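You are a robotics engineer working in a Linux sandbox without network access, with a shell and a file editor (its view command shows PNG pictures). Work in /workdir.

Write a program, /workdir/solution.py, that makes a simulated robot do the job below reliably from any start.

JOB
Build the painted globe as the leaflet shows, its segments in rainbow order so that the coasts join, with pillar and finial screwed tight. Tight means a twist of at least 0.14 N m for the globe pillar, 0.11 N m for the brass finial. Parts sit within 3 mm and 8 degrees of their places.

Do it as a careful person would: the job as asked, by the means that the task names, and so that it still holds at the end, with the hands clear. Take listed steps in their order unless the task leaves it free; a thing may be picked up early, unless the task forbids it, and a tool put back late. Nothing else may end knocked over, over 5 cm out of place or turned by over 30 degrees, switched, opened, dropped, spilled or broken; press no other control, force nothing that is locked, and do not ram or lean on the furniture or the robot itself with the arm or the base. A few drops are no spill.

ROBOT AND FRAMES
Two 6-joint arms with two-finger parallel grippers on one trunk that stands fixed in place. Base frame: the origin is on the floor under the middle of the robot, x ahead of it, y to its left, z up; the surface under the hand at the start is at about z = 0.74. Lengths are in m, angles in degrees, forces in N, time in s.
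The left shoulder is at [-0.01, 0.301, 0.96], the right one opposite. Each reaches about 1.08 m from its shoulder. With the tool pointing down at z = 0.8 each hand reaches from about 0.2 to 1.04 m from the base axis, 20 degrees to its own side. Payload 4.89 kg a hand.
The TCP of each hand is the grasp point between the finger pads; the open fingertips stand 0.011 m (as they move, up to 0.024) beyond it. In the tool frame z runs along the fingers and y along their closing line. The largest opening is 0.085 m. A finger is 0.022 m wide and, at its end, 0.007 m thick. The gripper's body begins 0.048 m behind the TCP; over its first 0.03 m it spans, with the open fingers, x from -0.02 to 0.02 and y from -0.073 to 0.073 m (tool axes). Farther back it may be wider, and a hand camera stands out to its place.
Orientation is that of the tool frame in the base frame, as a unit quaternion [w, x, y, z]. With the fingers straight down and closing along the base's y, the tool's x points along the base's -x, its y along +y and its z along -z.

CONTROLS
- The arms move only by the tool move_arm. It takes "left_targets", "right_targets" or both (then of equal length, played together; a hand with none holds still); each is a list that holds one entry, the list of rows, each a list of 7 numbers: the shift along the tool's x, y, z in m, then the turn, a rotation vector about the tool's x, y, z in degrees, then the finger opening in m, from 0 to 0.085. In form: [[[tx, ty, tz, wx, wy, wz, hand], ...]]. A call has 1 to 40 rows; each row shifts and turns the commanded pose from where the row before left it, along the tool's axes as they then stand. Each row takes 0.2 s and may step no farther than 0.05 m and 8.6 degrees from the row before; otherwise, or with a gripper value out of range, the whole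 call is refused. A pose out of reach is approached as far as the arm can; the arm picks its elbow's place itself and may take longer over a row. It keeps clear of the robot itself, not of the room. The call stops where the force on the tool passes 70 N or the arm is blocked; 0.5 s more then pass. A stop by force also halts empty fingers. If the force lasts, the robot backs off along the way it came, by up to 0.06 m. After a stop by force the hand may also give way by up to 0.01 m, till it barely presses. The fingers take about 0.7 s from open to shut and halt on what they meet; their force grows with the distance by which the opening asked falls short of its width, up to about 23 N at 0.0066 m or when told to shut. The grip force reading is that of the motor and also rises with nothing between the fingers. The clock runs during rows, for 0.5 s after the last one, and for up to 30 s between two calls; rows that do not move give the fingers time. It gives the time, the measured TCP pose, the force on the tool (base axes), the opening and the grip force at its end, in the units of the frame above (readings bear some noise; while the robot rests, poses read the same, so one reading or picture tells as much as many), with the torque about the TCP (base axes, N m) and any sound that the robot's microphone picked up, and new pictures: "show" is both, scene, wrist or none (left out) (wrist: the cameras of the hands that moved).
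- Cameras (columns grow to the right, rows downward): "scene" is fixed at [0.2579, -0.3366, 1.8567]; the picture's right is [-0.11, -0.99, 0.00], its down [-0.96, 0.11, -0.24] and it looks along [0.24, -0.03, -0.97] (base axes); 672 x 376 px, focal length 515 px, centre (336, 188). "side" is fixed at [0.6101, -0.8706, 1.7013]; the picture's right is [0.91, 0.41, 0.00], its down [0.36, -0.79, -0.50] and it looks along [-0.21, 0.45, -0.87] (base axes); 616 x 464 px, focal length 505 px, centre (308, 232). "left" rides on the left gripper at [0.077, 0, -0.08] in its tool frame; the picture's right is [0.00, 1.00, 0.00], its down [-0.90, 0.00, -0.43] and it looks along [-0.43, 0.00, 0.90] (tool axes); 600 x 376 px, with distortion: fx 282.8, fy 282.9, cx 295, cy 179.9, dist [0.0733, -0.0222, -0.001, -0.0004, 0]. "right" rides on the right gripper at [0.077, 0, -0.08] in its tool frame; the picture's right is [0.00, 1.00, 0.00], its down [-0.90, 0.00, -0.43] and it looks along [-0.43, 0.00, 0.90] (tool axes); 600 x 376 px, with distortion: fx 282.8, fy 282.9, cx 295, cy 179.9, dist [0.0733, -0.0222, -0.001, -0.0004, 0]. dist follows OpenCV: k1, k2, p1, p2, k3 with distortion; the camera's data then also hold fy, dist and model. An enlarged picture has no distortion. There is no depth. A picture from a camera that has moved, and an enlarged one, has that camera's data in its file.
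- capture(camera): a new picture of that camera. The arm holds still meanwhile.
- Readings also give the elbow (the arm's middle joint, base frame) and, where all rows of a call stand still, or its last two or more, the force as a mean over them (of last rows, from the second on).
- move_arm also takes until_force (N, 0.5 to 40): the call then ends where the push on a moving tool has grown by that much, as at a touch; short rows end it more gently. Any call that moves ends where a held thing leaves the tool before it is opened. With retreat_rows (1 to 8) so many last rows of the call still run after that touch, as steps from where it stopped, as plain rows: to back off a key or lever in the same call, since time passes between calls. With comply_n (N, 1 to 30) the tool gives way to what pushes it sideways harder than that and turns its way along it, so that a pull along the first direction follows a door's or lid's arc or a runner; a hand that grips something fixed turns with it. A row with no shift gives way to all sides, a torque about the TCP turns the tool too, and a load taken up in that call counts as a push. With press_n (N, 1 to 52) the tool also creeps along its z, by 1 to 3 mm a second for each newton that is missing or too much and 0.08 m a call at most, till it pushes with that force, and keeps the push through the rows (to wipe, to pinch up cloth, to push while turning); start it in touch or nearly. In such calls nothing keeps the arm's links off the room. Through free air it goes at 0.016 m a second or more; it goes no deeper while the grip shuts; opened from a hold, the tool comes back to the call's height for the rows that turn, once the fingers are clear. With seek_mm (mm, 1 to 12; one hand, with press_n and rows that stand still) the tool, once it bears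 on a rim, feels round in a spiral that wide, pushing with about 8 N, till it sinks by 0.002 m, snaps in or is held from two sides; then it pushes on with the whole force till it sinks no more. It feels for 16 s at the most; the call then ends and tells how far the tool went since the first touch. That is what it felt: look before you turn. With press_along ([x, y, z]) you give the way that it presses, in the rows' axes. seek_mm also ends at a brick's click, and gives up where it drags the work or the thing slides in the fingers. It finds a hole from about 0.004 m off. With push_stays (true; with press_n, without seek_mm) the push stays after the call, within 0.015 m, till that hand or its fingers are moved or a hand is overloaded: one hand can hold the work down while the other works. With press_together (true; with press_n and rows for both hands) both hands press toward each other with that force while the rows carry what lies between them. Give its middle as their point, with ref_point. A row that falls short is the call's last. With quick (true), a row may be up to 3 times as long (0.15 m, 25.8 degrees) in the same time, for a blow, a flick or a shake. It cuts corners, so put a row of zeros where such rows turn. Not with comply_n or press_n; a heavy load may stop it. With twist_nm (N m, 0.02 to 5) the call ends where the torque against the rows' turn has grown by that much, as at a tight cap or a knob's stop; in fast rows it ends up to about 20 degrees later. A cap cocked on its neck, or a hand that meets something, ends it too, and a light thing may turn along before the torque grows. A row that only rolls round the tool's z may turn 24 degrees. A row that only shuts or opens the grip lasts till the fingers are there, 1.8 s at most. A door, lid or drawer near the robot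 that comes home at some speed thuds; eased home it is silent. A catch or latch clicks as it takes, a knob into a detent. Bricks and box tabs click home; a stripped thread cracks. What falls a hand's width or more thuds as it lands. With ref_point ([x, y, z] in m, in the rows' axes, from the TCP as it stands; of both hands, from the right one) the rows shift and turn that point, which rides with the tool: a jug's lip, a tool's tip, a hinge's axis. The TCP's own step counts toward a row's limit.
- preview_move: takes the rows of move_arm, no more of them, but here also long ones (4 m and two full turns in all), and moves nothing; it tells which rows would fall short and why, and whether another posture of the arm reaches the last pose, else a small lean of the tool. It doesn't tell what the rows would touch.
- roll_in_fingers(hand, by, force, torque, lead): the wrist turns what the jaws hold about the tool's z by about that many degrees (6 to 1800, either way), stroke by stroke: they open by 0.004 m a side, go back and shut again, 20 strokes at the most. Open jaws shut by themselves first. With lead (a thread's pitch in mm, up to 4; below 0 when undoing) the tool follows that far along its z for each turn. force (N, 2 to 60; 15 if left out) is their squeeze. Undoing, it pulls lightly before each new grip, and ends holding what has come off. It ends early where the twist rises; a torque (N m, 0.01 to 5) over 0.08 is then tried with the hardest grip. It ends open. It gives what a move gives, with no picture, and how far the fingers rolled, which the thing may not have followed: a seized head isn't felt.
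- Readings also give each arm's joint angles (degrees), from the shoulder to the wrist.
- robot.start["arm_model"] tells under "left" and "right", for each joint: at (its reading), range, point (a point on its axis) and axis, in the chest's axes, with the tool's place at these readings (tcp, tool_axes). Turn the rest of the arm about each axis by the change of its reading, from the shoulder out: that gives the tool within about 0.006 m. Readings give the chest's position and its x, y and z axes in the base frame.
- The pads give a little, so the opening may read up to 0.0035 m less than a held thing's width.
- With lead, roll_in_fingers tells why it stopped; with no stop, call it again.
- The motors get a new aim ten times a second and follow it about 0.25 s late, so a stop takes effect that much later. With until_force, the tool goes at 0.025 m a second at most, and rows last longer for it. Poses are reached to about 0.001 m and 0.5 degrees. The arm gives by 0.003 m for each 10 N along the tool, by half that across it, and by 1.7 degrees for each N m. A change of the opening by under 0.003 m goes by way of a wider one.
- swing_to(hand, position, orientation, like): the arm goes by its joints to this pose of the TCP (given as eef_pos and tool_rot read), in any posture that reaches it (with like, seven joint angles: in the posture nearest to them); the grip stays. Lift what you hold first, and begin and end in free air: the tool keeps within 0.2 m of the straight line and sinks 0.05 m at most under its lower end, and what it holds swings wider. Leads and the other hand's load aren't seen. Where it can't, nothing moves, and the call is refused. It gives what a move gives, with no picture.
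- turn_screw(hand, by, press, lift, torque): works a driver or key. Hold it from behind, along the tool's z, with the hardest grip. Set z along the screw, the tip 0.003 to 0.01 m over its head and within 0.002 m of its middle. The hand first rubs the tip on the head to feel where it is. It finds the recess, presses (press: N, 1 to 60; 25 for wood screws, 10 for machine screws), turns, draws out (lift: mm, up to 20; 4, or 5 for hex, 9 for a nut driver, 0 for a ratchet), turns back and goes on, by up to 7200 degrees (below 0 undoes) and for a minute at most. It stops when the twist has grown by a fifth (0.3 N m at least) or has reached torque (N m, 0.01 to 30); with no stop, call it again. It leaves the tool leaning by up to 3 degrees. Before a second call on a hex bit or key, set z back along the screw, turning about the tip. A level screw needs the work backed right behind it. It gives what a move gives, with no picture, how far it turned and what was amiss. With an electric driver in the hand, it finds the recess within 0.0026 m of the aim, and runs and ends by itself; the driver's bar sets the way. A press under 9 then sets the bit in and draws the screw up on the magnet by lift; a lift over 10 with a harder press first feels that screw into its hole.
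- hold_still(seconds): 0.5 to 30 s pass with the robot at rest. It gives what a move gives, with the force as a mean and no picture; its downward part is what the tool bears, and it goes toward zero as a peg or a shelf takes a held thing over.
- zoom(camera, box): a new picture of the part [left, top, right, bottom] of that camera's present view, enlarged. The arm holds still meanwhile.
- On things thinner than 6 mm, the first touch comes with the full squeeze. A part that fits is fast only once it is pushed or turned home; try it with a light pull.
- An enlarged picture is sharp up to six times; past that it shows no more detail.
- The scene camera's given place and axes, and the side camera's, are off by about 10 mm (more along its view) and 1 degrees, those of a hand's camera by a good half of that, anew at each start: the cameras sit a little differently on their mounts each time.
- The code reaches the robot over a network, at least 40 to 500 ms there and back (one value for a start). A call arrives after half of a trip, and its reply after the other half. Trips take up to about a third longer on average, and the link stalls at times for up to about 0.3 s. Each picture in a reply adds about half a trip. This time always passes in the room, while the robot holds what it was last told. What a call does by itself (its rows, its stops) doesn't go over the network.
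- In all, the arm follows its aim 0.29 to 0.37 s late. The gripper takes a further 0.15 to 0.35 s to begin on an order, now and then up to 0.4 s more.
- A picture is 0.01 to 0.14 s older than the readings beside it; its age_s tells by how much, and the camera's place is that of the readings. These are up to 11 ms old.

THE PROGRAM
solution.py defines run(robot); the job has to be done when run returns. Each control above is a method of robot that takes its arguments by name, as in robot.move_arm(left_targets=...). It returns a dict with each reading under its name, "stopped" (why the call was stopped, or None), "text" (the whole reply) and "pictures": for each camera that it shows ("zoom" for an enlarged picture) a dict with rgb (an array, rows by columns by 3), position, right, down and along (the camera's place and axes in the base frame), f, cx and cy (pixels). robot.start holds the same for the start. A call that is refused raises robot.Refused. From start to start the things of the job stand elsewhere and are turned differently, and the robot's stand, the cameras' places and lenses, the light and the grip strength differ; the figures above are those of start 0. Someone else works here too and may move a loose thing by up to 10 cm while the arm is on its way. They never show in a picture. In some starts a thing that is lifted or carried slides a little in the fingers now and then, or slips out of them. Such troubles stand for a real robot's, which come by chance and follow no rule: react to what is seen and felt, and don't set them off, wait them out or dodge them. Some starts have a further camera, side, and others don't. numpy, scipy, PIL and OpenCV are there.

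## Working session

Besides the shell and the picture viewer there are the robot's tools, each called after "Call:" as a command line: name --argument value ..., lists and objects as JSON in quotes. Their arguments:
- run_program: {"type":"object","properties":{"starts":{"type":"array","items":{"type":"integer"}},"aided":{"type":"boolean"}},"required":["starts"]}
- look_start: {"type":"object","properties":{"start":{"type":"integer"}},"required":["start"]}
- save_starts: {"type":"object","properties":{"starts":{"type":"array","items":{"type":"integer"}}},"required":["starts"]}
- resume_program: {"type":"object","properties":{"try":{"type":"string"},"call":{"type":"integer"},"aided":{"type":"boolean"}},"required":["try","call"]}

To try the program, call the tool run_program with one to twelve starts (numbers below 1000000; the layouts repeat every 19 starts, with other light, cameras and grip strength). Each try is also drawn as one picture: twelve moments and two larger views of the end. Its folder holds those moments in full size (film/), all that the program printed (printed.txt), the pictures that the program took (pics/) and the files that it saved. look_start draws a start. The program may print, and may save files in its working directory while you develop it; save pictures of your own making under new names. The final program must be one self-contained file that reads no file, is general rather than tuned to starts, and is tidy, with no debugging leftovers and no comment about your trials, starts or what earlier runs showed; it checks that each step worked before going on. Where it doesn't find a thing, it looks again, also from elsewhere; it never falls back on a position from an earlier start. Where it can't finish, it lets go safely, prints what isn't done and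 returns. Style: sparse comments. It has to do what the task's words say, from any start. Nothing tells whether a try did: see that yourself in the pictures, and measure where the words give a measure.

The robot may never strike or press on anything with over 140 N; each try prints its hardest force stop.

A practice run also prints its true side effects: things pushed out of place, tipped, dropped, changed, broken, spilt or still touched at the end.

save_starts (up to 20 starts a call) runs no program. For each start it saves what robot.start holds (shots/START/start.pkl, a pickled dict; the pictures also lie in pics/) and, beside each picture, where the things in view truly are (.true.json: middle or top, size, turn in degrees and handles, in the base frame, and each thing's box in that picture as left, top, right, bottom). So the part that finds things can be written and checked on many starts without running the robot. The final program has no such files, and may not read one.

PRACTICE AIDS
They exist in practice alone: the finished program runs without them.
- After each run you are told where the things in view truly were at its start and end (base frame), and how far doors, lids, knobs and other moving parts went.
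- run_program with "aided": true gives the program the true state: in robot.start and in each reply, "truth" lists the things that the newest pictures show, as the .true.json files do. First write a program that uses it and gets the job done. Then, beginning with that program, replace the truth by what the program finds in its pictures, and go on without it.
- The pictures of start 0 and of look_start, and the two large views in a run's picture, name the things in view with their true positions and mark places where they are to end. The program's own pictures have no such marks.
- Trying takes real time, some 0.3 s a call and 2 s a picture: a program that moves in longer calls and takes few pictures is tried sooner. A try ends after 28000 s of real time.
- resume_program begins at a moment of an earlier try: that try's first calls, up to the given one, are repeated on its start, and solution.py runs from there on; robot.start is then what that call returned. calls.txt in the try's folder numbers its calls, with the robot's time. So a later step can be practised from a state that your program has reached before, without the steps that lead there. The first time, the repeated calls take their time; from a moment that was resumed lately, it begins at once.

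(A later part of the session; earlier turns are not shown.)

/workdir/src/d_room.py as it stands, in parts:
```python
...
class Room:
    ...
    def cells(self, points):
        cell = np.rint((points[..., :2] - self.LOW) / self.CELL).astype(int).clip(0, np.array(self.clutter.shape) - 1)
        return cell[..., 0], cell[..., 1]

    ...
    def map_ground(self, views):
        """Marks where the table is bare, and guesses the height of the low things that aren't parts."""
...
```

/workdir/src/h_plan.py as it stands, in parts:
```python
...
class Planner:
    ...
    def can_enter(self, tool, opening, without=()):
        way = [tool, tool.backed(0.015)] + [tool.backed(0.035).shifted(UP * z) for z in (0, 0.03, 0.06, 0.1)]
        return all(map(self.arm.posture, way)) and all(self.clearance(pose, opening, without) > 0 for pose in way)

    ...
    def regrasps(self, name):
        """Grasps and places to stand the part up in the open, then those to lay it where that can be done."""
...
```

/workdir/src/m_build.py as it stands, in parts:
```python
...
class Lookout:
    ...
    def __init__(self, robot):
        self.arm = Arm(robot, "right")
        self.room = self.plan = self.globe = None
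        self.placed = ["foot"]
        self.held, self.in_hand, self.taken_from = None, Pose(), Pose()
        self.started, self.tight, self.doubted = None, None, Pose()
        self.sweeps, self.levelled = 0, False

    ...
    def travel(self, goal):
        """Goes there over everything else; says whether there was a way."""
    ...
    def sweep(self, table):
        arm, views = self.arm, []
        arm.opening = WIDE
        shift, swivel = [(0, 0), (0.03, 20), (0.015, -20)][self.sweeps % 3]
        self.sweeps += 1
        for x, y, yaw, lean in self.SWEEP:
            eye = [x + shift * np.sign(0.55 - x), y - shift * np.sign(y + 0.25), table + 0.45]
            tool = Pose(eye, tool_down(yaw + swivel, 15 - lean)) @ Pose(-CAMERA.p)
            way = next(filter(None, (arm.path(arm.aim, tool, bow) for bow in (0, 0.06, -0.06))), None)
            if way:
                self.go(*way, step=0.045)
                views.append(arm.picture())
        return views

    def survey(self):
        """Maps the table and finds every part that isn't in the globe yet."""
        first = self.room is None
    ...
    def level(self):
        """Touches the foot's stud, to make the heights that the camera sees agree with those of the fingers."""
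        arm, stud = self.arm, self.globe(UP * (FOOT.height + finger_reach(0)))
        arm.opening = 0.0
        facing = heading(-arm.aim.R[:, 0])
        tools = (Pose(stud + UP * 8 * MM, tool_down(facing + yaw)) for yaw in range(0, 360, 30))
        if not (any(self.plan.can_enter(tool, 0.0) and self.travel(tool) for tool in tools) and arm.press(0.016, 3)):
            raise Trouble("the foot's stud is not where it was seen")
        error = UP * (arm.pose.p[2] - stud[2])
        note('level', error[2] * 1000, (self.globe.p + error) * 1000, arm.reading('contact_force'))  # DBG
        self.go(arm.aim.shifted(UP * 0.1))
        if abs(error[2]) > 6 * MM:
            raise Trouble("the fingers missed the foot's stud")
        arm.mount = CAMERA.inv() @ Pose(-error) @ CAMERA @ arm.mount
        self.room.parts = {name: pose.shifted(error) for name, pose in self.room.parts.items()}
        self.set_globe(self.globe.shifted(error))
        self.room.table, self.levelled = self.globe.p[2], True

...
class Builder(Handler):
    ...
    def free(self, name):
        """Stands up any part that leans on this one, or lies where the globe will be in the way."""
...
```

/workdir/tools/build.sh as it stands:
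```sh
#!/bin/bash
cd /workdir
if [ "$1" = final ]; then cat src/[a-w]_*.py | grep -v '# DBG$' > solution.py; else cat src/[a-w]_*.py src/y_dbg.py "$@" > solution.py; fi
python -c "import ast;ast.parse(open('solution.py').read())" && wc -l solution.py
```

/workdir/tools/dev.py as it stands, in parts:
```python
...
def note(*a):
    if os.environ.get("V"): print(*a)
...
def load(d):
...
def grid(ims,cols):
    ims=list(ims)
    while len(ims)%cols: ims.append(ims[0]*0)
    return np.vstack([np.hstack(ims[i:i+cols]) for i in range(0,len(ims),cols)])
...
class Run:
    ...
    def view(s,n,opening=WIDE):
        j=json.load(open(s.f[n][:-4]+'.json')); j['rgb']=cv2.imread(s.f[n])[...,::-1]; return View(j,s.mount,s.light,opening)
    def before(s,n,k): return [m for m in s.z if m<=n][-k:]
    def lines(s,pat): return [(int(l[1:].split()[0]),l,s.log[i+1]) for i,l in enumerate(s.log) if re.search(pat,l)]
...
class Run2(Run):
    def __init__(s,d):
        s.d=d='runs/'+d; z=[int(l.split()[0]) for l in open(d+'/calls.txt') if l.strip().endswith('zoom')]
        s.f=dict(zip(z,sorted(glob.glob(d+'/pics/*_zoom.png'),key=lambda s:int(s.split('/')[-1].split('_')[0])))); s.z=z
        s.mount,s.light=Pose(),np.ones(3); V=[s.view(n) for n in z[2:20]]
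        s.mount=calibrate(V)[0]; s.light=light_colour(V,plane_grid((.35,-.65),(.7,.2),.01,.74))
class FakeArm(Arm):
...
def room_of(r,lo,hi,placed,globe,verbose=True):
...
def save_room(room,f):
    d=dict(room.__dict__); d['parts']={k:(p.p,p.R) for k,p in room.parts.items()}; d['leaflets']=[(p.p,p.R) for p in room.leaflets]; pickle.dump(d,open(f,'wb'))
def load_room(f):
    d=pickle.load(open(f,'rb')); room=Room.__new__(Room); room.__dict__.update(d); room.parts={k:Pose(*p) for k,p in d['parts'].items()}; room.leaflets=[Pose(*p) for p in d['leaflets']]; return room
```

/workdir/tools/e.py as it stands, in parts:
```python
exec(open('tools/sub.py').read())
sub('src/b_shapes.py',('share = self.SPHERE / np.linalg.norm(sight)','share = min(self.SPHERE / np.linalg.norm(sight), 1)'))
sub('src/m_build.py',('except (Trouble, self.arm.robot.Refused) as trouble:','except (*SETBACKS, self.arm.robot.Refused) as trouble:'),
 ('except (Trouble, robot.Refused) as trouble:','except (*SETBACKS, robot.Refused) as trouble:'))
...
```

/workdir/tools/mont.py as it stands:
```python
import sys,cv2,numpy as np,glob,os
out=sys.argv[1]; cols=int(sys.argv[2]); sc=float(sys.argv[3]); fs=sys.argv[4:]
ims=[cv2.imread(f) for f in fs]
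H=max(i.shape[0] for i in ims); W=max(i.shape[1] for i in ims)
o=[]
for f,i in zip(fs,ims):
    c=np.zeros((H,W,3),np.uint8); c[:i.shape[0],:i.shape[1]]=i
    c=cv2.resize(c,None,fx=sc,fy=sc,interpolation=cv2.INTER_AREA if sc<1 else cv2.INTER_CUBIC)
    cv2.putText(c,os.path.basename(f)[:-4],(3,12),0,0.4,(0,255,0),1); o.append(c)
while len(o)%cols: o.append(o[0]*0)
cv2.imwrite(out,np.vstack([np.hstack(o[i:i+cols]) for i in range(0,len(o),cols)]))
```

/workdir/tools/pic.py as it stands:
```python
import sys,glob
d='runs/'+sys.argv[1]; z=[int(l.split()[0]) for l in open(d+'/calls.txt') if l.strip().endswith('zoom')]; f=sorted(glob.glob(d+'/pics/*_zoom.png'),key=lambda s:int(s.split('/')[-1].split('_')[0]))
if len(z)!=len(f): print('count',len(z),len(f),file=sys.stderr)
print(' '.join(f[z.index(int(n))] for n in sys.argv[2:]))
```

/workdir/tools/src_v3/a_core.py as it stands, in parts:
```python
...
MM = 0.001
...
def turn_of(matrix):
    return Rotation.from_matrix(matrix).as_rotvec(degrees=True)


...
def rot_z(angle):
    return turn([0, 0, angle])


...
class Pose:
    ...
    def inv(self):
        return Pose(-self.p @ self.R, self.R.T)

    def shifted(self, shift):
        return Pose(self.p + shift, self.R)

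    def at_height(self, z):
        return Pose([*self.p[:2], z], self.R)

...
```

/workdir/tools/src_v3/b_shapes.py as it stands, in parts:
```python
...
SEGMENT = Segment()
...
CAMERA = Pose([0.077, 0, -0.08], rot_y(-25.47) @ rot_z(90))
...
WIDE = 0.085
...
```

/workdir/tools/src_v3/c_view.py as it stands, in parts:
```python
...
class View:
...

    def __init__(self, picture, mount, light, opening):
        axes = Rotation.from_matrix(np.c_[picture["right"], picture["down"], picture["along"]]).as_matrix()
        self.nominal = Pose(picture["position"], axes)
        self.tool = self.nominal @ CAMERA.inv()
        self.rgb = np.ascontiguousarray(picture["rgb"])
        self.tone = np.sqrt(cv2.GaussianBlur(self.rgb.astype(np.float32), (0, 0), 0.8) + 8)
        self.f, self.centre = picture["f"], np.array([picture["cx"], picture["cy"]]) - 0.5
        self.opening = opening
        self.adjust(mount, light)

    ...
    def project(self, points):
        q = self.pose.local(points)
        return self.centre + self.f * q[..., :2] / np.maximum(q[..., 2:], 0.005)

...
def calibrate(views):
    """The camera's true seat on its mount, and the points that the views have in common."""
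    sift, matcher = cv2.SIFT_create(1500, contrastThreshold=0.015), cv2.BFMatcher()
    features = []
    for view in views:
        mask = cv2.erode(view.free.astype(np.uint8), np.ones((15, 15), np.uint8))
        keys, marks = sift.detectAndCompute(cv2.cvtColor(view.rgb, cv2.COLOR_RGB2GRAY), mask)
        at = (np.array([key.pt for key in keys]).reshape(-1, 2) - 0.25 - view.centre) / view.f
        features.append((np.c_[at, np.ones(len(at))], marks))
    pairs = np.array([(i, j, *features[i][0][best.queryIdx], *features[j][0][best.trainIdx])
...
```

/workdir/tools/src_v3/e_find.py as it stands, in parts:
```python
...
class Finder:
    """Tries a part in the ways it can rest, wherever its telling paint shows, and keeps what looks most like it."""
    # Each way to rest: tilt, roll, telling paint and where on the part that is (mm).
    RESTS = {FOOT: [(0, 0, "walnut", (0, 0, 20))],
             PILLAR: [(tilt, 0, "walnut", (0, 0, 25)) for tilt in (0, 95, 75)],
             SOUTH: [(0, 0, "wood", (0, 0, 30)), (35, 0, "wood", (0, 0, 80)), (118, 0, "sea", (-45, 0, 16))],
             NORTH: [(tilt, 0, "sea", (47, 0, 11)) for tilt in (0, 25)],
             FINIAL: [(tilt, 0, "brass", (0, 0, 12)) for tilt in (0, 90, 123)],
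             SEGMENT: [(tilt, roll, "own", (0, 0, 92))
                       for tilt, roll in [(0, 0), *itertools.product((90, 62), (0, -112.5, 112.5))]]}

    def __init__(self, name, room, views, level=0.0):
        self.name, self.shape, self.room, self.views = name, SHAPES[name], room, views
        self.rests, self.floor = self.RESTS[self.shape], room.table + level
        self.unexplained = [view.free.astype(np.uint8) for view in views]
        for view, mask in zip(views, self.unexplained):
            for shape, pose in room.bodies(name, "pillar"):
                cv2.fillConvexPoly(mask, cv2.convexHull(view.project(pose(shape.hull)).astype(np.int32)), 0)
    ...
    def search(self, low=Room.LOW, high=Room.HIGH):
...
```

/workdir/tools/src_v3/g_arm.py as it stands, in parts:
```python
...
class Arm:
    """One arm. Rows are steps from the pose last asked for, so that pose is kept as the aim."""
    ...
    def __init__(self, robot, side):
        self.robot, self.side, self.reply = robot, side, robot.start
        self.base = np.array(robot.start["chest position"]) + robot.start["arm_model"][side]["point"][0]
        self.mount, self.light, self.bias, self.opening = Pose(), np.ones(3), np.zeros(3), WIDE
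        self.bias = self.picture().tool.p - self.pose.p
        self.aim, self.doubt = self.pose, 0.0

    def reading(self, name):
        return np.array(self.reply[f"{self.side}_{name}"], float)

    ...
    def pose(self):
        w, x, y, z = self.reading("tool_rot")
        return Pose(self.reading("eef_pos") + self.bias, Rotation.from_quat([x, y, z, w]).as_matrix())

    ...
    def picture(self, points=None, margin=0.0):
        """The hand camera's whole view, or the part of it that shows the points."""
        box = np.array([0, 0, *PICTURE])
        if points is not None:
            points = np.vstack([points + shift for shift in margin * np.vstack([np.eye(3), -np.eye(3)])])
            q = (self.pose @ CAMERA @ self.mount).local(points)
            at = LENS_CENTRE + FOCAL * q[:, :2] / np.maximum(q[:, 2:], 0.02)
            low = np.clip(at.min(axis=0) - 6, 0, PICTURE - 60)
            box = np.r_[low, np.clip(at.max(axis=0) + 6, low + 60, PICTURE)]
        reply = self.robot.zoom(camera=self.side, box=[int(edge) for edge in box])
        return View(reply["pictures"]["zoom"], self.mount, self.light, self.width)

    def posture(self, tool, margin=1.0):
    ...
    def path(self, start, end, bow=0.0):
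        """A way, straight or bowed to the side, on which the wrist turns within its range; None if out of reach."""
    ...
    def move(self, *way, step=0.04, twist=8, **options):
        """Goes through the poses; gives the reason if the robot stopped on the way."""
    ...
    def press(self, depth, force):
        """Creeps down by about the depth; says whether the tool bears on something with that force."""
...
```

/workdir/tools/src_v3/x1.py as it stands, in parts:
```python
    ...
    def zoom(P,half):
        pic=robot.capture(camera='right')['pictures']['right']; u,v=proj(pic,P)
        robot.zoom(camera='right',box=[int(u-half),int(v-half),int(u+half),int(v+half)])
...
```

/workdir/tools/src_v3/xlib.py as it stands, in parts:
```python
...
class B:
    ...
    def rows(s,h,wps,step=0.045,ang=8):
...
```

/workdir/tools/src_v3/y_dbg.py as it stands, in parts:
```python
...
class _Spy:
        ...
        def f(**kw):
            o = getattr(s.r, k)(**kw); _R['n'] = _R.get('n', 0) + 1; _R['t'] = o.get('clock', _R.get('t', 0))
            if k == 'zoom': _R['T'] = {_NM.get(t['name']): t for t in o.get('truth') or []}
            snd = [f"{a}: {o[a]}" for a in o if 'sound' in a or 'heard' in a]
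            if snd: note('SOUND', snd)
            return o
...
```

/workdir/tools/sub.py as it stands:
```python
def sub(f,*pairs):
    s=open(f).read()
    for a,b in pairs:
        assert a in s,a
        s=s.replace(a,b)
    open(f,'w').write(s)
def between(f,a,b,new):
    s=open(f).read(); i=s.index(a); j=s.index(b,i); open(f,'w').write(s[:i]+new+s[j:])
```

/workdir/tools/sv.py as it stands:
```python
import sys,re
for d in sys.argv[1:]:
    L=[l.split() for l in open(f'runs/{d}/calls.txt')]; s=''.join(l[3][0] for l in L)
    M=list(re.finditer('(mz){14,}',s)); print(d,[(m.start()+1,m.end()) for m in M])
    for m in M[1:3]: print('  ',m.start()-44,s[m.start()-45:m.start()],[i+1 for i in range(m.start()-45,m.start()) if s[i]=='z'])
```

```bash
cd /workdir && export OMP_NUM_THREADS=1 OPENBLAS_NUM_THREADS=1 && cat > /tmp/a.py <<'E'
exec(open('tools/dev.py').read())
for n in (114,124,135,136,137,139,0,1,2,3,4,5,6,7):
    s=pickle.load(open(f'shots/{n}/start.pkl','rb')); out=[n]
    for side in ('right','left'):
        p=s['pictures'][side]; w,x,y,z=s[side+'_tool_rot']; T=Pose(s[side+'_eef_pos'],Rotation.from_quat([x,y,z,w]).as_matrix())
        C=T.inv()@Pose(p['position'],Rotation.from_matrix(np.c_[p['right'],p['down'],p['along']]).as_matrix())
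        out+=[(C.p-CAMERA.p)*1000,turn_of(C.R@CAMERA.R.T),round(p['f'],1),round(p['cx']),round(p['cy'])]
    if os.path.exists(f'runs/037_start{n}/log.txt'):
        P=np.array([re.search(r'cam-pose \[([^\]]*)\]',l)[1].split() for l in open(f'runs/037_start{n}/log.txt') if 'cam-pose' in l],float)[:,:2]
        c=np.linalg.lstsq(np.c_[2*P,np.ones(len(P))],(P**2).sum(1),rcond=None)[0]; out+=['centre',c[:2]]
    print(*out)
print({k:v for k,v in p.items() if k!='rgb'}); print(s['text'][:200]); print(s.keys())
E
python /tmp/a.py
```

```text
114 [ 1.5 -0.9  1.1] [-0.04  0.01 -0.03] 282.8 295 180 [-0.1 -0.9 -0.2] [-0.03  0.02 -0.04] 282.8 295 180 centre [1.08 0.4 ]
124 [-0.8 -0.7  0.5] [ 0.04 -0.   -0.01] 282.8 295 180 [-0.7 -0.6 -0.5] [ 0.04 -0.02  0.  ] 282.8 295 180 centre [ 0.1  -0.32]
135 [2.45 0.94 1.44] [ 0.07  0.   -0.02] 282.8 295 180 [-0.2  0.9 -0.5] [0.02 0.01 0.02] 282.8 295 180 centre [ 1.91 -0.54]
136 [ 1.04 -0.86  1.24] [0.1  0.06 0.08] 282.8 295 180 [-0.4 -0.8 -0.3] [0.06 0.06 0.16] 282.8 295 180 centre [ 1.15 -0.19]
137 [-1.16  0.54  0.55] [-0.02  0.08 -0.02] 282.8 295 180 [-1.1  0.4 -0.3] [ 0.05  0.04 -0.02] 282.8 295 180 centre [-0.24 -0.15]
139 [-1.  -0.1  0.1] [-0.03  0.02 -0.08] 282.8 295 180 [-0.9  0.  -0.6] [-0.05  0.02 -0.08] 282.8 295 180 centre [-0.01  0.03]
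0 [-0.2 -1.1  0.5] [0.04 0.   0.08] 282.8 295 180 [-0.1 -1.1 -0.4] [0.05 0.01 0.08] 282.8 295 180
1 [-0.46 -1.36  0.35] [-0.11 -0.04  0.02] 282.8 295 180 [-0.1 -0.8 -0.5] [-0.04 -0.09  0.02] 282.8 295 180
2 [1.2 0.1 0.3] [0.   0.01 0.04] 282.8 295 180 [ 0.7   0.06 -0.6 ] [ 0.01  0.07 -0.02] 282.8 295 180
3 [ 0.8 -0.6  0.5] [-0.05 -0.05 -0.04] 282.8 295 180 [-1.5 -0.6  3.1] [-0.04 -0.05 -0.02] 282.8 295 180
4 [1.2 0.1 0.1] [ 0.05 -0.04  0.05] 282.8 295 180 [ 1.1  0.2 -0.5] [ 0.03 -0.06  0.05] 282.8 295 180
5 [0.54 0.84 0.54] [-0.01  0.04 -0.06] 282.8 295 180 [ 0.1  0.8 -0.3] [-0.04  0.03  0.02] 282.8 295 180
6 [-0.8  0.5  0.3] [-0.   -0.02  0.07] 282.8 295 180 [-0.9  0.8 -0.2] [-0.    0.    0.06] 282.8 295 180
7 [ 0.9 -0.5  0.1] [ 0.03 -0.02 -0.04] 282.8 295 180 [ 0.8 -0.3 -0.2] [ 0.05 -0.05 -0.05] 282.8 295 180
{'position': array([ 0.39, -0.05,  1.08]), 'right': array([-0.,  1., -0.]), 'down': array([0.9 , 0.  , 0.43]), 'along': array([ 0.43, -0.  , -0.9 ]), 'f': 282.8, 'cx': 295.0, 'cy': 179.9, 'fy': 282.9, 'dist': array([ 0.07, -0.02, -0.  , -0.  ,  0.  ]), 'model': 'radial', 'age_s': 0.029}
clock: 0.0
left_eef_pos: [0.4717, -0.0498, 1.0]
left_tool_rot: [0.0, 0.0, 1.0, 0.0]
left_contact_force: [0.3, 0.2, -1.7]
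left_wrist_torque: [0.0, 0.03, 0.02]
left_gripper_width: 0.0852
left_finger_for
dict_keys(['stopped', 'text', 'clock', 'left_eef_pos', 'left_tool_rot', 'left_contact_force', 'left_wrist_torque', 'left_gripper_width', 'left_finger_force', 'left_joint angles', 'left_elbow', 'right_eef_pos', 'right_tool_rot', 'right_contact_force', 'right_wrist_torque', 'right_gripper_width', 'right_finger_force', 'right_joint angles', 'right_elbow', 'chest position', 'chest axes', 'pictures', 'arm_model'])
```

```bash
cd /workdir && export OMP_NUM_THREADS=1 OPENBLAS_NUM_THREADS=1 && python tools/sv.py 037_start142 037_start143 | grep -v zmz | cut -c1-150; cat > /tmp/a.py <<'E'
exec(open('tools/dev.py').read())
ims=[]
for run,name,k,m,G,n in (('037_start142','red',1,[.551,-.161,.77],Pose([.582,-.286,.7395],rot_z(-143)),3),('037_start143','blue',3,[.521,-.088,.77],Pose([.497,-.2505,.7395],rot_z(-135)),8)):
    r=Run(run); hi=r.lines('survey')[k][0]; zs=r.before(hi,18)
    room,V=room_of(r,zs[0],hi,n,G); room.parts.pop(name,None); save_room(room,f'v/{run}.pkl'); print(zs)
    for v in V:
        if v.free[v.cells(np.array(m))]: ims.append(cv2.resize(cv2.getRectSubPix(v.rgb[...,::-1].copy(),(140,140),tuple(map(float,v.project(np.array(m))))),None,fx=1.7,fy=1.7))
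cv2.imwrite('o.png',grid(ims,8))
E
python /tmp/a.py
```

```text
037_start142 [(5, 40), (265, 300), (348, 383), (431, 466), (514, 549), (597, 632), (680, 715), (763, 798)]
   220 zpmzpmzpmzppmzmmmpmzmmmmmpmzpmzpmzpmzmmmpmhpm [220, 223, 226, 229, 233, 239, 247, 250, 253, 256]
   303 zpmzpmzpmzpmzpmzpmzpmzpmzpmzpmzpmzpmzpmzpmzpm [303, 306, 309, 312, 315, 318, 321, 324, 327, 330, 333, 336, 339, 342, 345]
037_start143 [(5, 40), (398, 433), (472, 507), (684, 719), (758, 793), (841, 876), (924, 959), (998, 1033), (1081, 1116), (1164, 1199)]
   353 mzpmzpmzpmzpmzppmzmmmpmzmmmmmmmpmzpmzpmzpmzpm [354, 357, 360, 363, 366, 370, 376, 386, 389, 392, 395]
north [([0.412, -0.351, 0.761], 0, 0.92)]
red [([0.545, -0.123, 0.779], 68, 0.33), ([0.54, -0.101, 0.769], 83, 0.32)]
orange [([0.634, -0.463, 0.798], 0, 0.8), ([0.615, -0.477, 0.792], 36, 0.28)]
yellow [([0.557, -0.604, 0.789], 0, 0.78)]
green [([0.355, 0.121, 0.789], 0, 0.82)]
teal [([0.374, -0.649, 0.789], 1, 0.82)]
blue [([0.412, -0.101, 0.789], 0, 0.84)]
purple [([0.532, -0.097, 0.769], 80, 0.73), ([0.524, -0.091, 0.777], 101, 0.36)]
pink [([0.468, -0.606, 0.789], 0, 0.78)]
finial [([0.5, -0.121, 0.753], 0, 0.58), ([0.5, -0.125, 0.752], 50, 0.49)]
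[266, 268, 270, 272, 274, 276, 278, 280, 282, 284, 286, 288, 290, 292, 294, 296, 298, 300]
north [([0.373, -0.368, 0.758], 0, 0.91)]
blue [([0.522, -0.086, 0.778], 74, 0.3), ([0.521, -0.082, 0.778], 70, 0.28)]
purple [([0.653, 0.086, 0.751], 89, 0.68), ([0.649, 0.065, 0.767], 106, 0.23)]
pink [([0.626, -0.254, 0.787], 0, 0.79)]
finial [([0.654, -0.416, 0.752], 1, 0.59), ([0.658, -0.416, 0.742], 139, 0.52)]
[685, 687, 689, 691, 693, 695, 697, 699, 701, 703, 705, 707, 709, 711, 713, 715, 717, 719]
```

View /workdir/o.png

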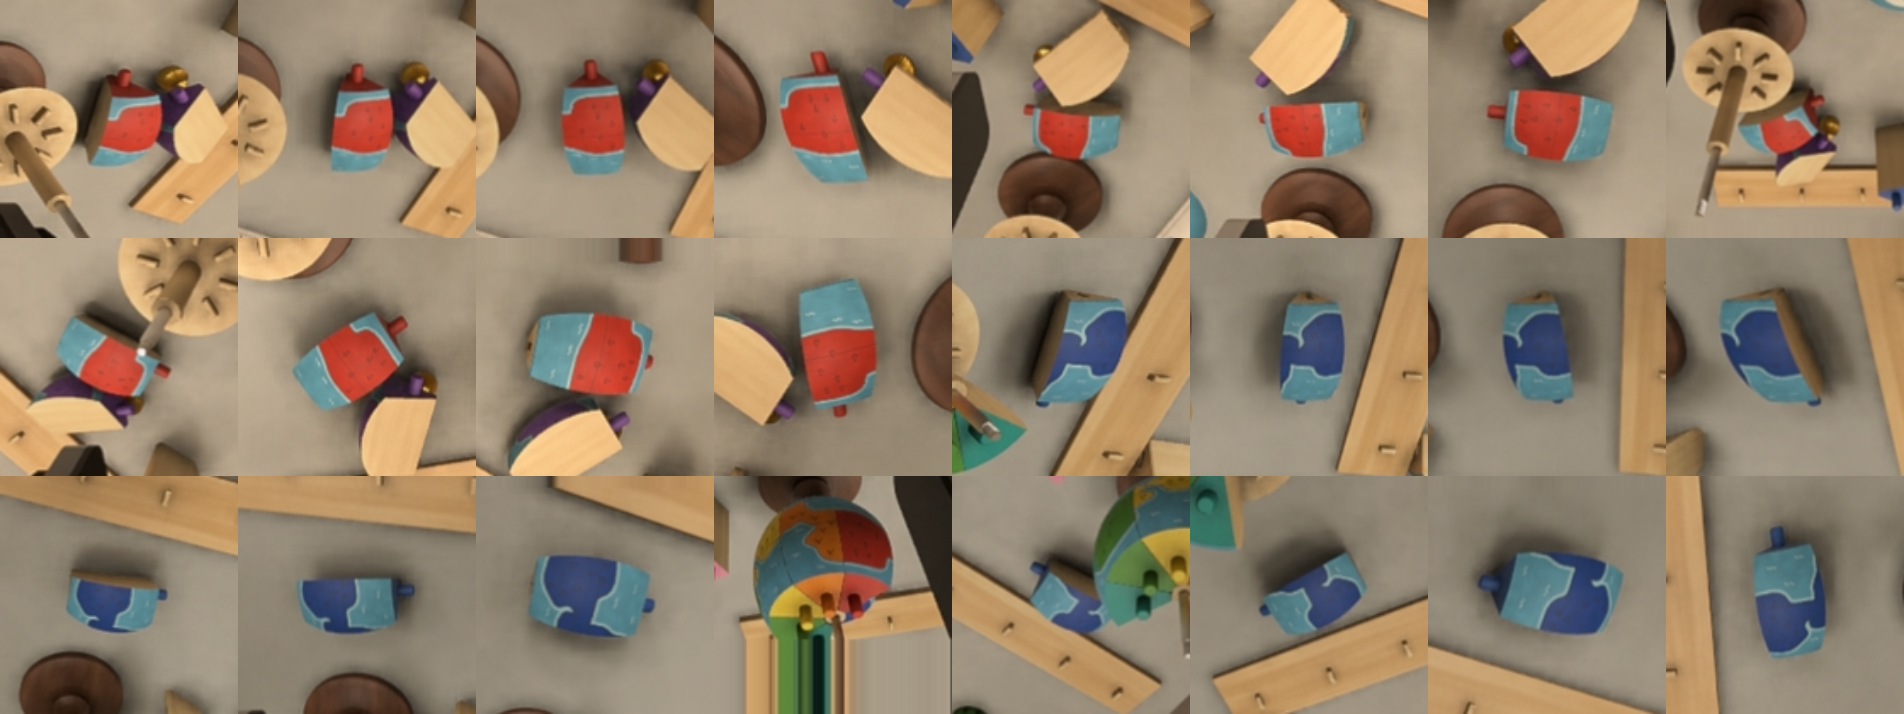

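```bash
cd /workdir && python - <<'E'
exec(open('tools/sub.py').read())
sub('src/e_find.py',("(0, -112.5, 112.5))","(0, -112.5, 112.5, 180))"))
E
cat > /tmp/r.py <<'E'
def run(robot):
    left = Arm(robot, "left")
    left.move(left.aim.at_height(1.12), Pose(Planner.LEFT_HAND, left.aim.R))
    b = Builder(robot); arm = b.arm
    arm.move(arm.aim.at_height(1.06), Pose([0.46, -0.55, 1.11], arm.aim.R))
    r = robot.zoom(camera='right', box=[0, 0, 600, 376]); print(list(r), r['text'][:200])
    pic = arm.picture; rows = []
    def picture(*a):
        v = pic(*a); p1 = arm.reading('eef_pos'); p2 = np.array(robot.hold_still(seconds=0.5)['right_eef_pos'])
        rows.append((v.tool.R, v.tool.p - p1, v.tool.p - p2)); return v
    arm.picture = picture
    b.sweep(0.74)
    A = np.vstack([np.c_[R, np.eye(3)] for R, *_ in rows])
    for k in (1, 2):
        y = np.concatenate([r[k] for r in rows]) * 1000
        for n in (6, 5):
            x = np.linalg.lstsq(A[:, :n], y, rcond=None)[0]; print(k, x, (y - A[:, :n] @ x).reshape(-1, 3).std(0), np.abs(y - A[:, :n] @ x).max().round(2))
E
bash tools/build.sh /tmp/r.py
```

```text
1933 solution.py
```

Call:
run_program --starts '[114,124,135,136]' --aided true

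```text
start 114: the program ran to its end; ended at 94 s after 59 calls; force stops 0; side effects: none; picture: runs/039_start114/film.png
truly, at the start (base frame, m): weighted globe foot middle [0.543, -0.27, 0.757], turned 86.0 degrees; south cap middle [0.389, -0.166, 0.793], turned 9.0 degrees; red globe segment middle [0.797, -0.015, 0.771], turned 22.0 degrees; orange globe segment middle [0.685, -0.66, 0.79], turned 39.0 degrees; yellow globe segment middle [0.375, -0.305, 0.79], turned 90.0 degrees; green globe segment middle [0.66, 0.062, 0.755], turned -146.0 degrees; teal globe segment middle [0.43, -0.652, 0.79], turned 77.0 degrees; blue globe segment middle [0.419, -0.059, 0.799], turned 177.0 degrees; purple globe segment middle [0.335, 0.033, 0.79], turned -58.0 degrees; pink globe segment middle [0.536, -0.666, 0.79], turned -74.0 degrees; north cap middle [0.403, -0.436, 0.761], turned -87.0 degrees; globe pillar middle [0.473, 0.039, 0.84], turned -34.0 degrees; brass finial middle [0.573, -0.143, 0.754], turned -143.0 degrees; drying board middle [0.497, -0.55, 0.749], turned -90.0 degrees; drying board middle [0.497, -0.05, 0.749], turned -90.0 degrees; green tree wheel middle [0.512, 0.15, 0.748], turned -163.0 degrees
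truly, at the end (base frame, m): weighted globe foot middle [0.543, -0.27, 0.757], turned 86.0 degrees; south cap middle [0.389, -0.166, 0.793], turned 9.0 degrees; red globe segment middle [0.797, -0.015, 0.771], turned 22.0 degrees; orange globe segment middle [0.685, -0.66, 0.79], turned 39.0 degrees; yellow globe segment middle [0.375, -0.305, 0.79], turned 90.0 degrees; green globe segment middle [0.66, 0.062, 0.755], turned -146.0 degrees; teal globe segment middle [0.43, -0.652, 0.79], turned 77.0 degrees; blue globe segment middle [0.419, -0.059, 0.799], turned 177.0 degrees; purple globe segment middle [0.335, 0.033, 0.79], turned -58.0 degrees; pink globe segment middle [0.536, -0.666, 0.79], turned -74.0 degrees; north cap middle [0.403, -0.436, 0.761], turned -87.0 degrees; globe pillar middle [0.473, 0.039, 0.84], turned -34.0 degrees; brass finial middle [0.573, -0.143, 0.754], turned -143.0 degrees; drying board middle [0.497, -0.05, 0.749], turned -90.0 degrees; green tree wheel middle [0.512, 0.15, 0.748], turned -163.0 degrees; black spacer middle [0.427, 0.13, 0.744], turned -180.0 degrees
['stopped', 'text', '1.03 times; it has an f, cx and cy of its own', 'truth', 'pictures'] 1.03 times; it has an f, cx and cy of its own
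1 [ 1.65  0.02 -0.49  0.12 -0.78 -1.62] [0.25 0.33 0.27] 0.79
1 [ 1.68  0.03  1.12  0.07 -0.8 ] [0.29 0.33 0.27] 0.84
2 [ 1.68  0.08  1.22 -0.06 -0.73  0.12] [0.16 0.14 0.16] 0.33
2 [ 1.68  0.08  1.1  -0.05 -0.72] [0.16 0.13 0.16] 0.33

start 124: the program ran to its end; ended at 83 s after 59 calls; force stops 0; side effects: none; picture: runs/039_start124/film.png
truly, at the start (base frame, m): weighted globe foot middle [0.497, -0.25, 0.757], turned -90.0 degrees; south cap middle [0.398, -0.111, 0.793], turned -91.0 degrees; red globe segment middle [0.486, 0.031, 0.799], turned -79.0 degrees; orange globe segment middle [0.509, -0.463, 0.799], turned -20.0 degrees; yellow globe segment middle [0.343, -0.519, 0.799], turned -82.0 degrees; green globe segment middle [0.598, -0.09, 0.779], turned 159.0 degrees; teal globe segment middle [0.438, -0.632, 0.79], turned 143.0 degrees; blue globe segment middle [0.337, 0.145, 0.771], turned 134.0 degrees; purple globe segment middle [0.651, 0.087, 0.755], turned -9.0 degrees; pink globe segment middle [0.625, -0.253, 0.79], turned -51.0 degrees; north cap middle [0.373, -0.367, 0.761], turned -92.0 degrees; globe pillar middle [0.575, -0.134, 0.84], turned 132.0 degrees; brass finial middle [0.654, -0.414, 0.754], turned 33.0 degrees; drying board middle [0.497, -0.5, 0.749], turned -90.0 degrees; drying board middle [0.506, 0.015, 0.749], turned -97.0 degrees; black spacer middle [0.427, 0.18, 0.744], turned -180.0 degrees
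truly, at the end (base frame, m): weighted globe foot middle [0.497, -0.25, 0.757], turned -90.0 degrees; south cap middle [0.398, -0.111, 0.793], turned -91.0 degrees; red globe segment middle [0.486, 0.031, 0.799], turned -79.0 degrees; orange globe segment middle [0.509, -0.463, 0.799], turned -20.0 degrees; yellow globe segment middle [0.343, -0.519, 0.799], turned -82.0 degrees; green globe segment middle [0.598, -0.09, 0.779], turned 159.0 degrees; teal globe segment middle [0.438, -0.632, 0.79], turned 143.0 degrees; blue globe segment middle [0.337, 0.145, 0.771], turned 134.0 degrees; purple globe segment middle [0.651, 0.087, 0.755], turned -9.0 degrees; pink globe segment middle [0.625, -0.253, 0.79], turned -51.0 degrees; north cap middle [0.373, -0.367, 0.761], turned -92.0 degrees; globe pillar middle [0.575, -0.134, 0.84], turned 132.0 degrees; brass finial middle [0.654, -0.414, 0.754], turned 33.0 degrees; drying board middle [0.506, 0.015, 0.749], turned -97.0 degrees; green tree wheel middle [0.512, 0.2, 0.748], turned -163.0 degrees; black spacer middle [0.427, 0.18, 0.744], turned -180.0 degrees
['stopped', 'text', '1.03 times; it has an f, cx and cy of its own', 'truth', 'pictures'] 1.03 times; it has an f, cx and cy of its own
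1 [-0.15  0.07  1.01  0.86 -0.89  0.5 ] [0.18 0.19 0.33] 0.76
1 [-0.16  0.06  0.51  0.88 -0.88] [0.18 0.2  0.33] 0.77
2 [-0.2   0.14  0.78  0.78 -0.84  0.3 ] [0.14 0.17 0.22] 0.41
2 [-0.21  0.14  0.47  0.79 -0.84] [0.15 0.17 0.22] 0.41

start 135: the program ran to its end; ended at 81 s after 59 calls; force stops 0; side effects: none; picture: runs/039_start135/film.png
truly, at the start (base frame, m): weighted globe foot middle [0.497, -0.25, 0.757], turned -90.0 degrees; south cap middle [0.406, -0.116, 0.793], turned -93.0 degrees; red globe segment middle [0.557, 0.107, 0.79], turned -17.0 degrees; orange globe segment middle [0.558, -0.526, 0.799], turned -96.0 degrees; yellow globe segment middle [0.491, -0.649, 0.79], turned 56.0 degrees; green globe segment middle [0.421, 0.113, 0.79], turned -120.0 degrees; teal globe segment middle [0.603, -0.212, 0.79], turned -1.0 degrees; blue globe segment middle [0.558, -0.122, 0.79], turned -71.0 degrees; purple globe segment middle [0.793, -0.02, 0.79], turned 101.0 degrees; pink globe segment middle [0.646, -0.582, 0.79], turned 60.0 degrees; north cap middle [0.407, -0.381, 0.761], turned -90.0 degrees; globe pillar middle [0.51, -0.394, 0.84], turned -25.0 degrees; brass finial middle [0.404, -0.27, 0.754], turned -6.0 degrees; drying board middle [0.497, 0.0, 0.749], turned -90.0 degrees; drying board middle [0.497, -0.5, 0.749], turned -90.0 degrees; green tree wheel middle [0.512, 0.2, 0.748], turned -163.0 degrees
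truly, at the end (base frame, m): weighted globe foot middle [0.497, -0.25, 0.757], turned -90.0 degrees; south cap middle [0.406, -0.116, 0.793], turned -93.0 degrees; red globe segment middle [0.557, 0.107, 0.79], turned -17.0 degrees; orange globe segment middle [0.558, -0.526, 0.799], turned -96.0 degrees; yellow globe segment middle [0.491, -0.649, 0.79], turned 56.0 degrees; green globe segment middle [0.421, 0.113, 0.79], turned -120.0 degrees; teal globe segment middle [0.603, -0.212, 0.79], turned -1.0 degrees; blue globe segment middle [0.558, -0.122, 0.79], turned -71.0 degrees; purple globe segment middle [0.793, -0.02, 0.79], turned 101.0 degrees; pink globe segment middle [0.646, -0.582, 0.79], turned 60.0 degrees; north cap middle [0.407, -0.381, 0.761], turned -90.0 degrees; globe pillar middle [0.51, -0.394, 0.84], turned -25.0 degrees; brass finial middle [0.404, -0.27, 0.754], turned -6.0 degrees; drying board middle [0.497, 0.0, 0.749], turned -90.0 degrees; green tree wheel middle [0.512, 0.2, 0.748], turned -163.0 degrees; black spacer middle [0.427, 0.18, 0.744], turned 180.0 degrees
['stopped', 'text', '1.03 times; it has an f, cx and cy of its own', 'truth', 'pictures'] 1.03 times; it has an f, cx and cy of its own
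1 [ 2.11  0.03  0.48 -0.02  0.64 -0.93] [0.22 0.25 0.41] 1.08
1 [ 2.12  0.04  1.4  -0.06  0.63] [0.24 0.25 0.41] 1.09
2 [ 2.11  0.04  0.97 -0.13  0.64 -0.46] [0.25 0.26 0.19] 0.66
2 [ 2.12  0.04  1.43 -0.15  0.64] [0.25 0.26 0.19] 0.67

start 136: the program ran to its end; ended at 75 s after 59 calls; force stops 0; side effects: none; picture: runs/039_start136/film.png
truly, at the start (base frame, m): weighted globe foot middle [0.589, -0.358, 0.757], turned 93.0 degrees; south cap middle [0.555, -0.198, 0.793], turned -97.0 degrees; red globe segment middle [0.434, -0.247, 0.79], turned 24.0 degrees; orange globe segment middle [0.648, -0.526, 0.799], turned 144.0 degrees; yellow globe segment middle [0.456, -0.657, 0.771], turned -73.0 degrees; green globe segment middle [0.444, -0.154, 0.79], turned -78.0 degrees; teal globe segment middle [0.536, -0.666, 0.79], turned 155.0 degrees; blue globe segment middle [0.411, 0.07, 0.79], turned 89.0 degrees; purple globe segment middle [0.686, -0.075, 0.799], turned 85.0 degrees; pink globe segment middle [0.54, -0.53, 0.799], turned -93.0 degrees; north cap middle [0.422, -0.422, 0.761], turned -90.0 degrees; globe pillar middle [0.559, 0.074, 0.84], turned 172.0 degrees; brass finial middle [0.724, -0.276, 0.754], turned -124.0 degrees; drying board middle [0.547, -0.05, 0.749], turned -90.0 degrees; drying board middle [0.558, -0.547, 0.749], turned -89.0 degrees; green tree wheel middle [0.562, 0.15, 0.748], turned -163.0 degrees
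truly, at the end (base frame, m): weighted globe foot middle [0.589, -0.358, 0.757], turned 93.0 degrees; south cap middle [0.555, -0.198, 0.793], turned -97.0 degrees; red globe segment middle [0.434, -0.247, 0.79], turned 24.0 degrees; orange globe segment middle [0.648, -0.526, 0.799], turned 144.0 degrees; yellow globe segment middle [0.456, -0.657, 0.771], turned -73.0 degrees; green globe segment middle [0.444, -0.154, 0.79], turned -78.0 degrees; teal globe segment middle [0.536, -0.666, 0.79], turned 155.0 degrees; blue globe segment middle [0.411, 0.07, 0.79], turned 89.0 degrees; purple globe segment middle [0.686, -0.075, 0.799], turned 85.0 degrees; pink globe segment middle [0.54, -0.53, 0.799], turned -93.0 degrees; north cap middle [0.422, -0.422, 0.761], turned -90.0 degrees; globe pillar middle [0.559, 0.074, 0.84], turned 172.0 degrees; brass finial middle [0.724, -0.276, 0.754], turned -124.0 degrees; drying board middle [0.547, -0.05, 0.749], turned -90.0 degrees; black spacer middle [0.477, 0.13, 0.744], turned 180.0 degrees; green tree wheel middle [0.562, 0.15, 0.748], turned -163.0 degrees
['stopped', 'text', '1.03 times; it has an f, cx and cy of its own', 'truth', 'pictures'] 1.03 times; it has an f, cx and cy of its own
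1 [ 1.81 -0.13  1.29  0.41 -0.95 -0.11] [0.23 0.2  0.24] 0.53
1 [ 1.81 -0.13  1.4   0.41 -0.95] [0.23 0.2  0.24] 0.52
2 [ 1.81 -0.02  1.52  0.36 -0.96  0.14] [0.21 0.22 0.23] 0.49
2 [ 1.81 -0.02  1.38  0.36 -0.96] [0.21 0.22 0.23] 0.49
```

```bash
cd /workdir && export OMP_NUM_THREADS=1 OPENBLAS_NUM_THREADS=1 && python - <<'E'
exec(open('tools/sub.py').read())
sub('src/c_view.py',("def __init__(self, picture, mount, light, opening):","def __init__(self, picture, mount, light, opening, seat=CAMERA):"),
("self.nominal @ CAMERA.inv()","self.nominal @ seat.inv()"),
("The camera's true seat on its mount, and","How the camera is off its stated pose, and"))
sub('src/g_arm.py',
("""        self.mount, self.light, self.bias, self.opening = Pose(), np.ones(3), np.zeros(3), WIDE
        self.bias = self.picture().tool.p - self.pose.p
        self.aim, self.doubt = self.pose, 0.0
""","""        self.seat, self.mount, self.light, self.bias = CAMERA, Pose(), np.ones(3), np.zeros(3)
        self.aim, self.doubt, self.opening = self.pose, 0.0, WIDE
"""),
("(self.pose @ CAMERA @ self.mount)","(self.pose @ self.seat @ self.mount)"),
("""self.mount, self.light, self.width)
""",'''self.mount, self.light, self.width, self.seat)

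    def align(self, views, poses):
        """Makes the pose readings agree with the camera's stated places, which differ in both tool and base axes."""
        effects = np.vstack([np.c_[pose.R, np.eye(3, 2)] for pose in poses])
        gaps = np.concatenate([view.tool.p - pose.p for view, pose in zip(views, poses)])
        on_tool, on_base = np.r_[np.linalg.lstsq(effects, gaps, rcond=0.1)[0], 0].reshape(2, 3)
        note('align', on_tool * 1000, on_base * 1000)  # DBG
        self.seat, self.bias, self.aim = self.seat.shifted(on_tool), self.bias + on_base, self.aim.shifted(on_base)
'''))
sub('src/m_build.py',
("        arm, views = self.arm, []\n","        arm, views, poses = self.arm, [], []\n"),
("""                views.append(arm.picture())
""","""                views.append(arm.picture())
                poses.append(arm.pose)
        if not self.room:
            arm.align(views, poses)
"""),
("""        if not (any(self.plan.can_enter(tool, 0.0) and self.travel(tool) for tool in tools) and arm.press(0.016, 3)):
            raise""","""        there = any(self.plan.can_enter(tool, 0.0) and self.travel(tool) for tool in tools)
        if not (there and any(arm.press(depth, 3) for depth in (0.016, MM, MM))):
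            raise"""))
sub('tools/dev.py',("for n in z[2:20]]","for n in z[2:18]]"))
E
cat > /tmp/a.py <<'E'
exec(open('tools/dev.py').read())
for run,name,k,m in (('037_start142','red',1,[.551,-.161,.77]),('037_start143','blue',3,[.521,-.088,.77])):
    r=Run(run); hi=r.lines('survey')[k][0]; V=[r.view(n) for n in r.before(hi,18)]
    room=load_room(f'v/{run}.pkl'); t=time.time(); f=Finder(name,room,V).search()
    print([(p(SEGMENT.middle).round(3).tolist(),round(p.tilt),round(float(q),2)) for p,q in f[:3]],time.time()-t)
    room.parts[name]=f[0][0]; room.map_ground(V); P=Planner(FakeArm(),room)
    t=time.time(); print([(g.lean,g.contact,pl.p,round(pl.tilt)) for g,pl in itertools.islice(P.regrasps(name),2)],time.time()-t)
E
python /tmp/a.py; grep -n "green is no longer" -B42 runs/037_start135/log.txt | cut -c1-150 | grep -v "leaflet\|in hand\|line up"
```

```text
[([0.552, -0.162, 0.77], 90, 0.69), ([0.543, -0.142, 0.782], 71, 0.3), ([0.537, -0.129, 0.78], 77, 0.29)] 7.874486923217773
[(-60, np.float64(0.0095), array([ 0.66, -0.1 ,  0.74]), 0), (-60, np.float64(0.0095), array([ 0.66, -0.15,  0.74]), 0)] 0.28508543968200684
[([0.522, -0.09, 0.767], 90, 0.68), ([0.522, -0.085, 0.779], 76, 0.3), ([0.518, -0.056, 0.768], 61, 0.23)] 4.75394868850708
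[(-60, np.float64(0.0095), array([ 0.43, -0.08,  0.74]), 0), (-60, np.float64(0.0095), array([ 0.43, -0.08,  0.74]), 0)] 0.2879316806793213
148-[536 942s] put down [ 0.  -0.9 -0.6] -0.7370692081011265
149-[547 958s] locate teal 3 0.83 [ 608.96 -394.57  738.  ] 0.1
150-[550 963s] hover teal [ 0.59  0.39 -0.11] 0.96 lean 0 contact 0.0105 0.0248
151-[552 968s] grip 0.0107 [-0.2 -0.8 -0.2] [0.   0.93 0.64]
154-[565 994s] sink 8.1 [-1.14 -0.09 -0.8 ] [-0.99  0.04  0.6 ] [0.15 0.47]
157-[576 1010s] sink 7.9 [-0.32 -0.83  0.2 ] [-0.34  0.23  0.9 ] [ 0.8  -0.28]
160-[586 1028s] sink 8.1 [ 0.24 -0.86 -0.2 ] [0.3  0.41 0.5 ] [1.75 0.26]
163-[594 1041s] sink 7.9 [-0.37 -0.34 -1.1 ] [ 0.26 -0.44  0.3 ] [0.96 1.05]
166-[602 1055s] sink 7.8 [ 0.18  0.84 -0.8 ] [-0.13  0.15  0.  ] [-0.34  1.19]
169-[612 1072s] sink 8.0 [ 0.18  0.84 -0.3 ] [-0.34  0.23  0.1 ] [-0.56 -0.33]
172-[622 1090s] sink 7.9 [ 0.29  0.13 -1.8 ] [0.29 0.13 0.6 ] [-0.18 -0.96]
175-[632 1107s] sink 7.9 [ 0.21  0.06 -0.5 ] [ 0.42 -0.16  0.1 ] [ 1.22 -0.46]
176-Looking again: teal does not go into its place
179-[679 1189s] survey 18 849 [-1.76  9.73  2.35] [ 0.06  0.14 -0.17]
180-[679 1189s]   north [([0.406, -0.38, 0.738], 0, 0.92)]
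181-[679 1189s]   teal [([0.459, -0.612, 0.738], 0, 0.83)]
182-[679 1189s]   blue [([0.553, -0.111, 0.738], 0, 0.81)]
183-[679 1189s]   purple [([0.795, -0.029, 0.738], 0, 0.81)]
184-[679 1189s]   pink [([0.641, -0.59, 0.738], 0, 0.79)]
185-[679 1189s]   finial [([0.403, -0.269, 0.738], 0, 0.61)]
186-[688 1208s]   choose finial [([0.404, -0.269, 0.738], 0, 0.73), ([0.404, -0.269, 0.738], 0, 0.73), ([0.405, -0.277, 0.752], 125, 0.34)]
187-[697 1222s] globe [ 0.24 -0.63  0.  ] 0.1 0.68 [ 507.17 -209.33  738.52] -132.9
188-[697 1222s] tops [0.79, 0.85, 0.78, 0.0]
189:Looking again: green is no longer in the globe
```

```bash
cd /workdir && sed -n '112,148p;190,215p' runs/037_start135/log.txt | cut -c1-170 | grep -v "leaflet\|finial\|  north\|  pink\|  purple\|  blue"
```

```text
[420 735s] sink -0.4 [ 0.44 -1.32 -1.2 ] [2.  0.  1.4] [0.2  0.39]
[434 755s] globe [-0.22 -0.74  0.  ] 0.3 0.76 [ 506.58 -208.95  738.52] -131.9
[434 755s] tops [0.83, 0.85, 0.73]
[434 755s] inspect green [ 0.3   0.14 -0.3 ] [ 0.29  0.19 -0.47] 0.93
[443 771s] locate teal 3 0.77 [ 591.99 -211.32  737.89] 0.2
[444 771s] shift teal tool tilt 0 0 [ 0.61 -0.39  0.74] 0 [   7.71    0.      0.   -170.78] [-11.19  -0.    -0.     8.81]
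[447 777s] hover teal [ 0.76 -0.48  0.01] 0.98 lean 0 contact 0.0105 0.0248
[449 782s] grip 0.0104 [ 0.6  0.5 -0.3] [ 0.19  0.57 -0.36]
[450 783s] STOP stopped in row 5 (right hand): the held thing left the tool; the commanded pose is now the measured  [ 0.1  0.3 -0.5] [ 0.6  -0.21  0.86]
Looking again: teal slipped out of the fingers
[489 846s] survey 18 1059 [-1.67  9.55  2.47] [ 0.03  0.11 -0.15]
[489 846s]   teal [([0.587, -0.212, 0.738], 0, 0.8), ([0.527, -0.188, 0.822], 0, 0.01)]
[492 860s] no route [0.15 0.41 1.05]
[492 860s] no route [0.23 0.37 1.05]
[492 860s] no route [0.3  0.37 1.05]
[495 865s] no route [0.15 0.29 1.05]
[495 865s] no route [0.22 0.29 1.05]
[495 865s] no route [0.26 0.23 1.05]
[495 865s] no route [0.22 0.17 1.05]
[495 865s] no route [0.28 0.27 1.05]
[513 898s] globe [ 0.11 -0.76  0.  ] -0.2 0.73 [ 507.4  -209.24  738.52] -132.3
[513 898s] tops [0.78, 0.85, 0.79, 0.85]
[522 912s] locate teal 3 0.82 [ 587.78 -212.02  737.95] 0.1
[523 912s] shift teal tool tilt 10 10 [ 0.61 -0.39  0.74] 0 [   7.15    9.9     1.44 -171.78] [-10.52  -9.87  -1.64   9.34]
[526 917s] hover teal [-0.25 -0.13  0.04] 0.98 lean -10 contact 0.009 0.0248
[528 922s] grip 0.0108 [-0.6  0.   0.3] [ 0.34 -0.59  0.2 ]
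[533 935s] in hand teal [-4.7   0.25  0.03] [ 0.57  0.19 -0.08] 0.97 (0, 0)
[536 942s] put down [ 0.  -0.9 -0.6] -0.7370692081011265
[735 1274s] survey 18 1226 [-1.97 10.04  2.12] [ 0.09  0.14 -0.14]
[735 1274s]   green [([0.356, -0.088, 0.75], 91, 0.79), ([0.354, -0.091, 0.752], 65, 0.23)]
[735 1274s]   teal [([0.459, -0.613, 0.737], 1, 0.82)]
[753 1308s] globe [ 0.46 -0.46  0.  ] -0.1 0.76 [ 507.34 -209.23  738.52] -132.9
[753 1308s] tops [0.84, 0.7, 0.84]
[756 1311s] no route [0.24 0.09 1.05]
[762 1322s] locate green 3 0.69 [356.72 -87.71 748.85] 90.0
[763 1322s] shift green tool tilt 10 10 [ 0.65 -0.38  0.75] 90 [21.23  8.8   4.71 27.96] [-13.57  -9.61   2.78 164.01]
[767 1337s] hover green [-0.27  0.77  0.05] 0.97 lean -80 contact 0.01 0.0248
[769 1341s] grip 0.0108 [ 0.2 -0.8  0. ] [ 0.36 -0.11  0.94]
[774 1355s] in hand green [-0.44  0.14 -0.4 ] [-0.5  -0.84  1.3 ] 0.99 (0, 0)
[777 1362s] put down [0.7 0.5 0.6] -1.107079187187665
[788 1379s] locate green 3 0.59 [ 653.94 -382.91  748.79] 89.8
[789 1379s] shift green tool tilt 20 70 [ 0.61 -0.39  0.74] 0 [-15.39 -18.86   6.16 -17.43] [-23.72  67.5   26.64  10.52]
[792 1388s] hover green [ 0.28 -0.06  0.42] 0.95 lean 70 contact 0.0095 0.0248
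[794 1393s] grip 0.0108 [ 0.4  0.1 -0.8] [-0.16 -0.74 -0.02]
[798 1403s] in hand green [-0.58  0.12  0.96] [-0.1  -0.03  3.33] 0.88 (0, 0)
[802 1412s] put down [-0.7  0.5 -0.2] -2.8993687573193316
```

```bash
cd /workdir && python tools/mont.py o.png 4 0.7 $(python tools/pic.py 037_start135 513 522 526 557)
```

```text
(no output)
```

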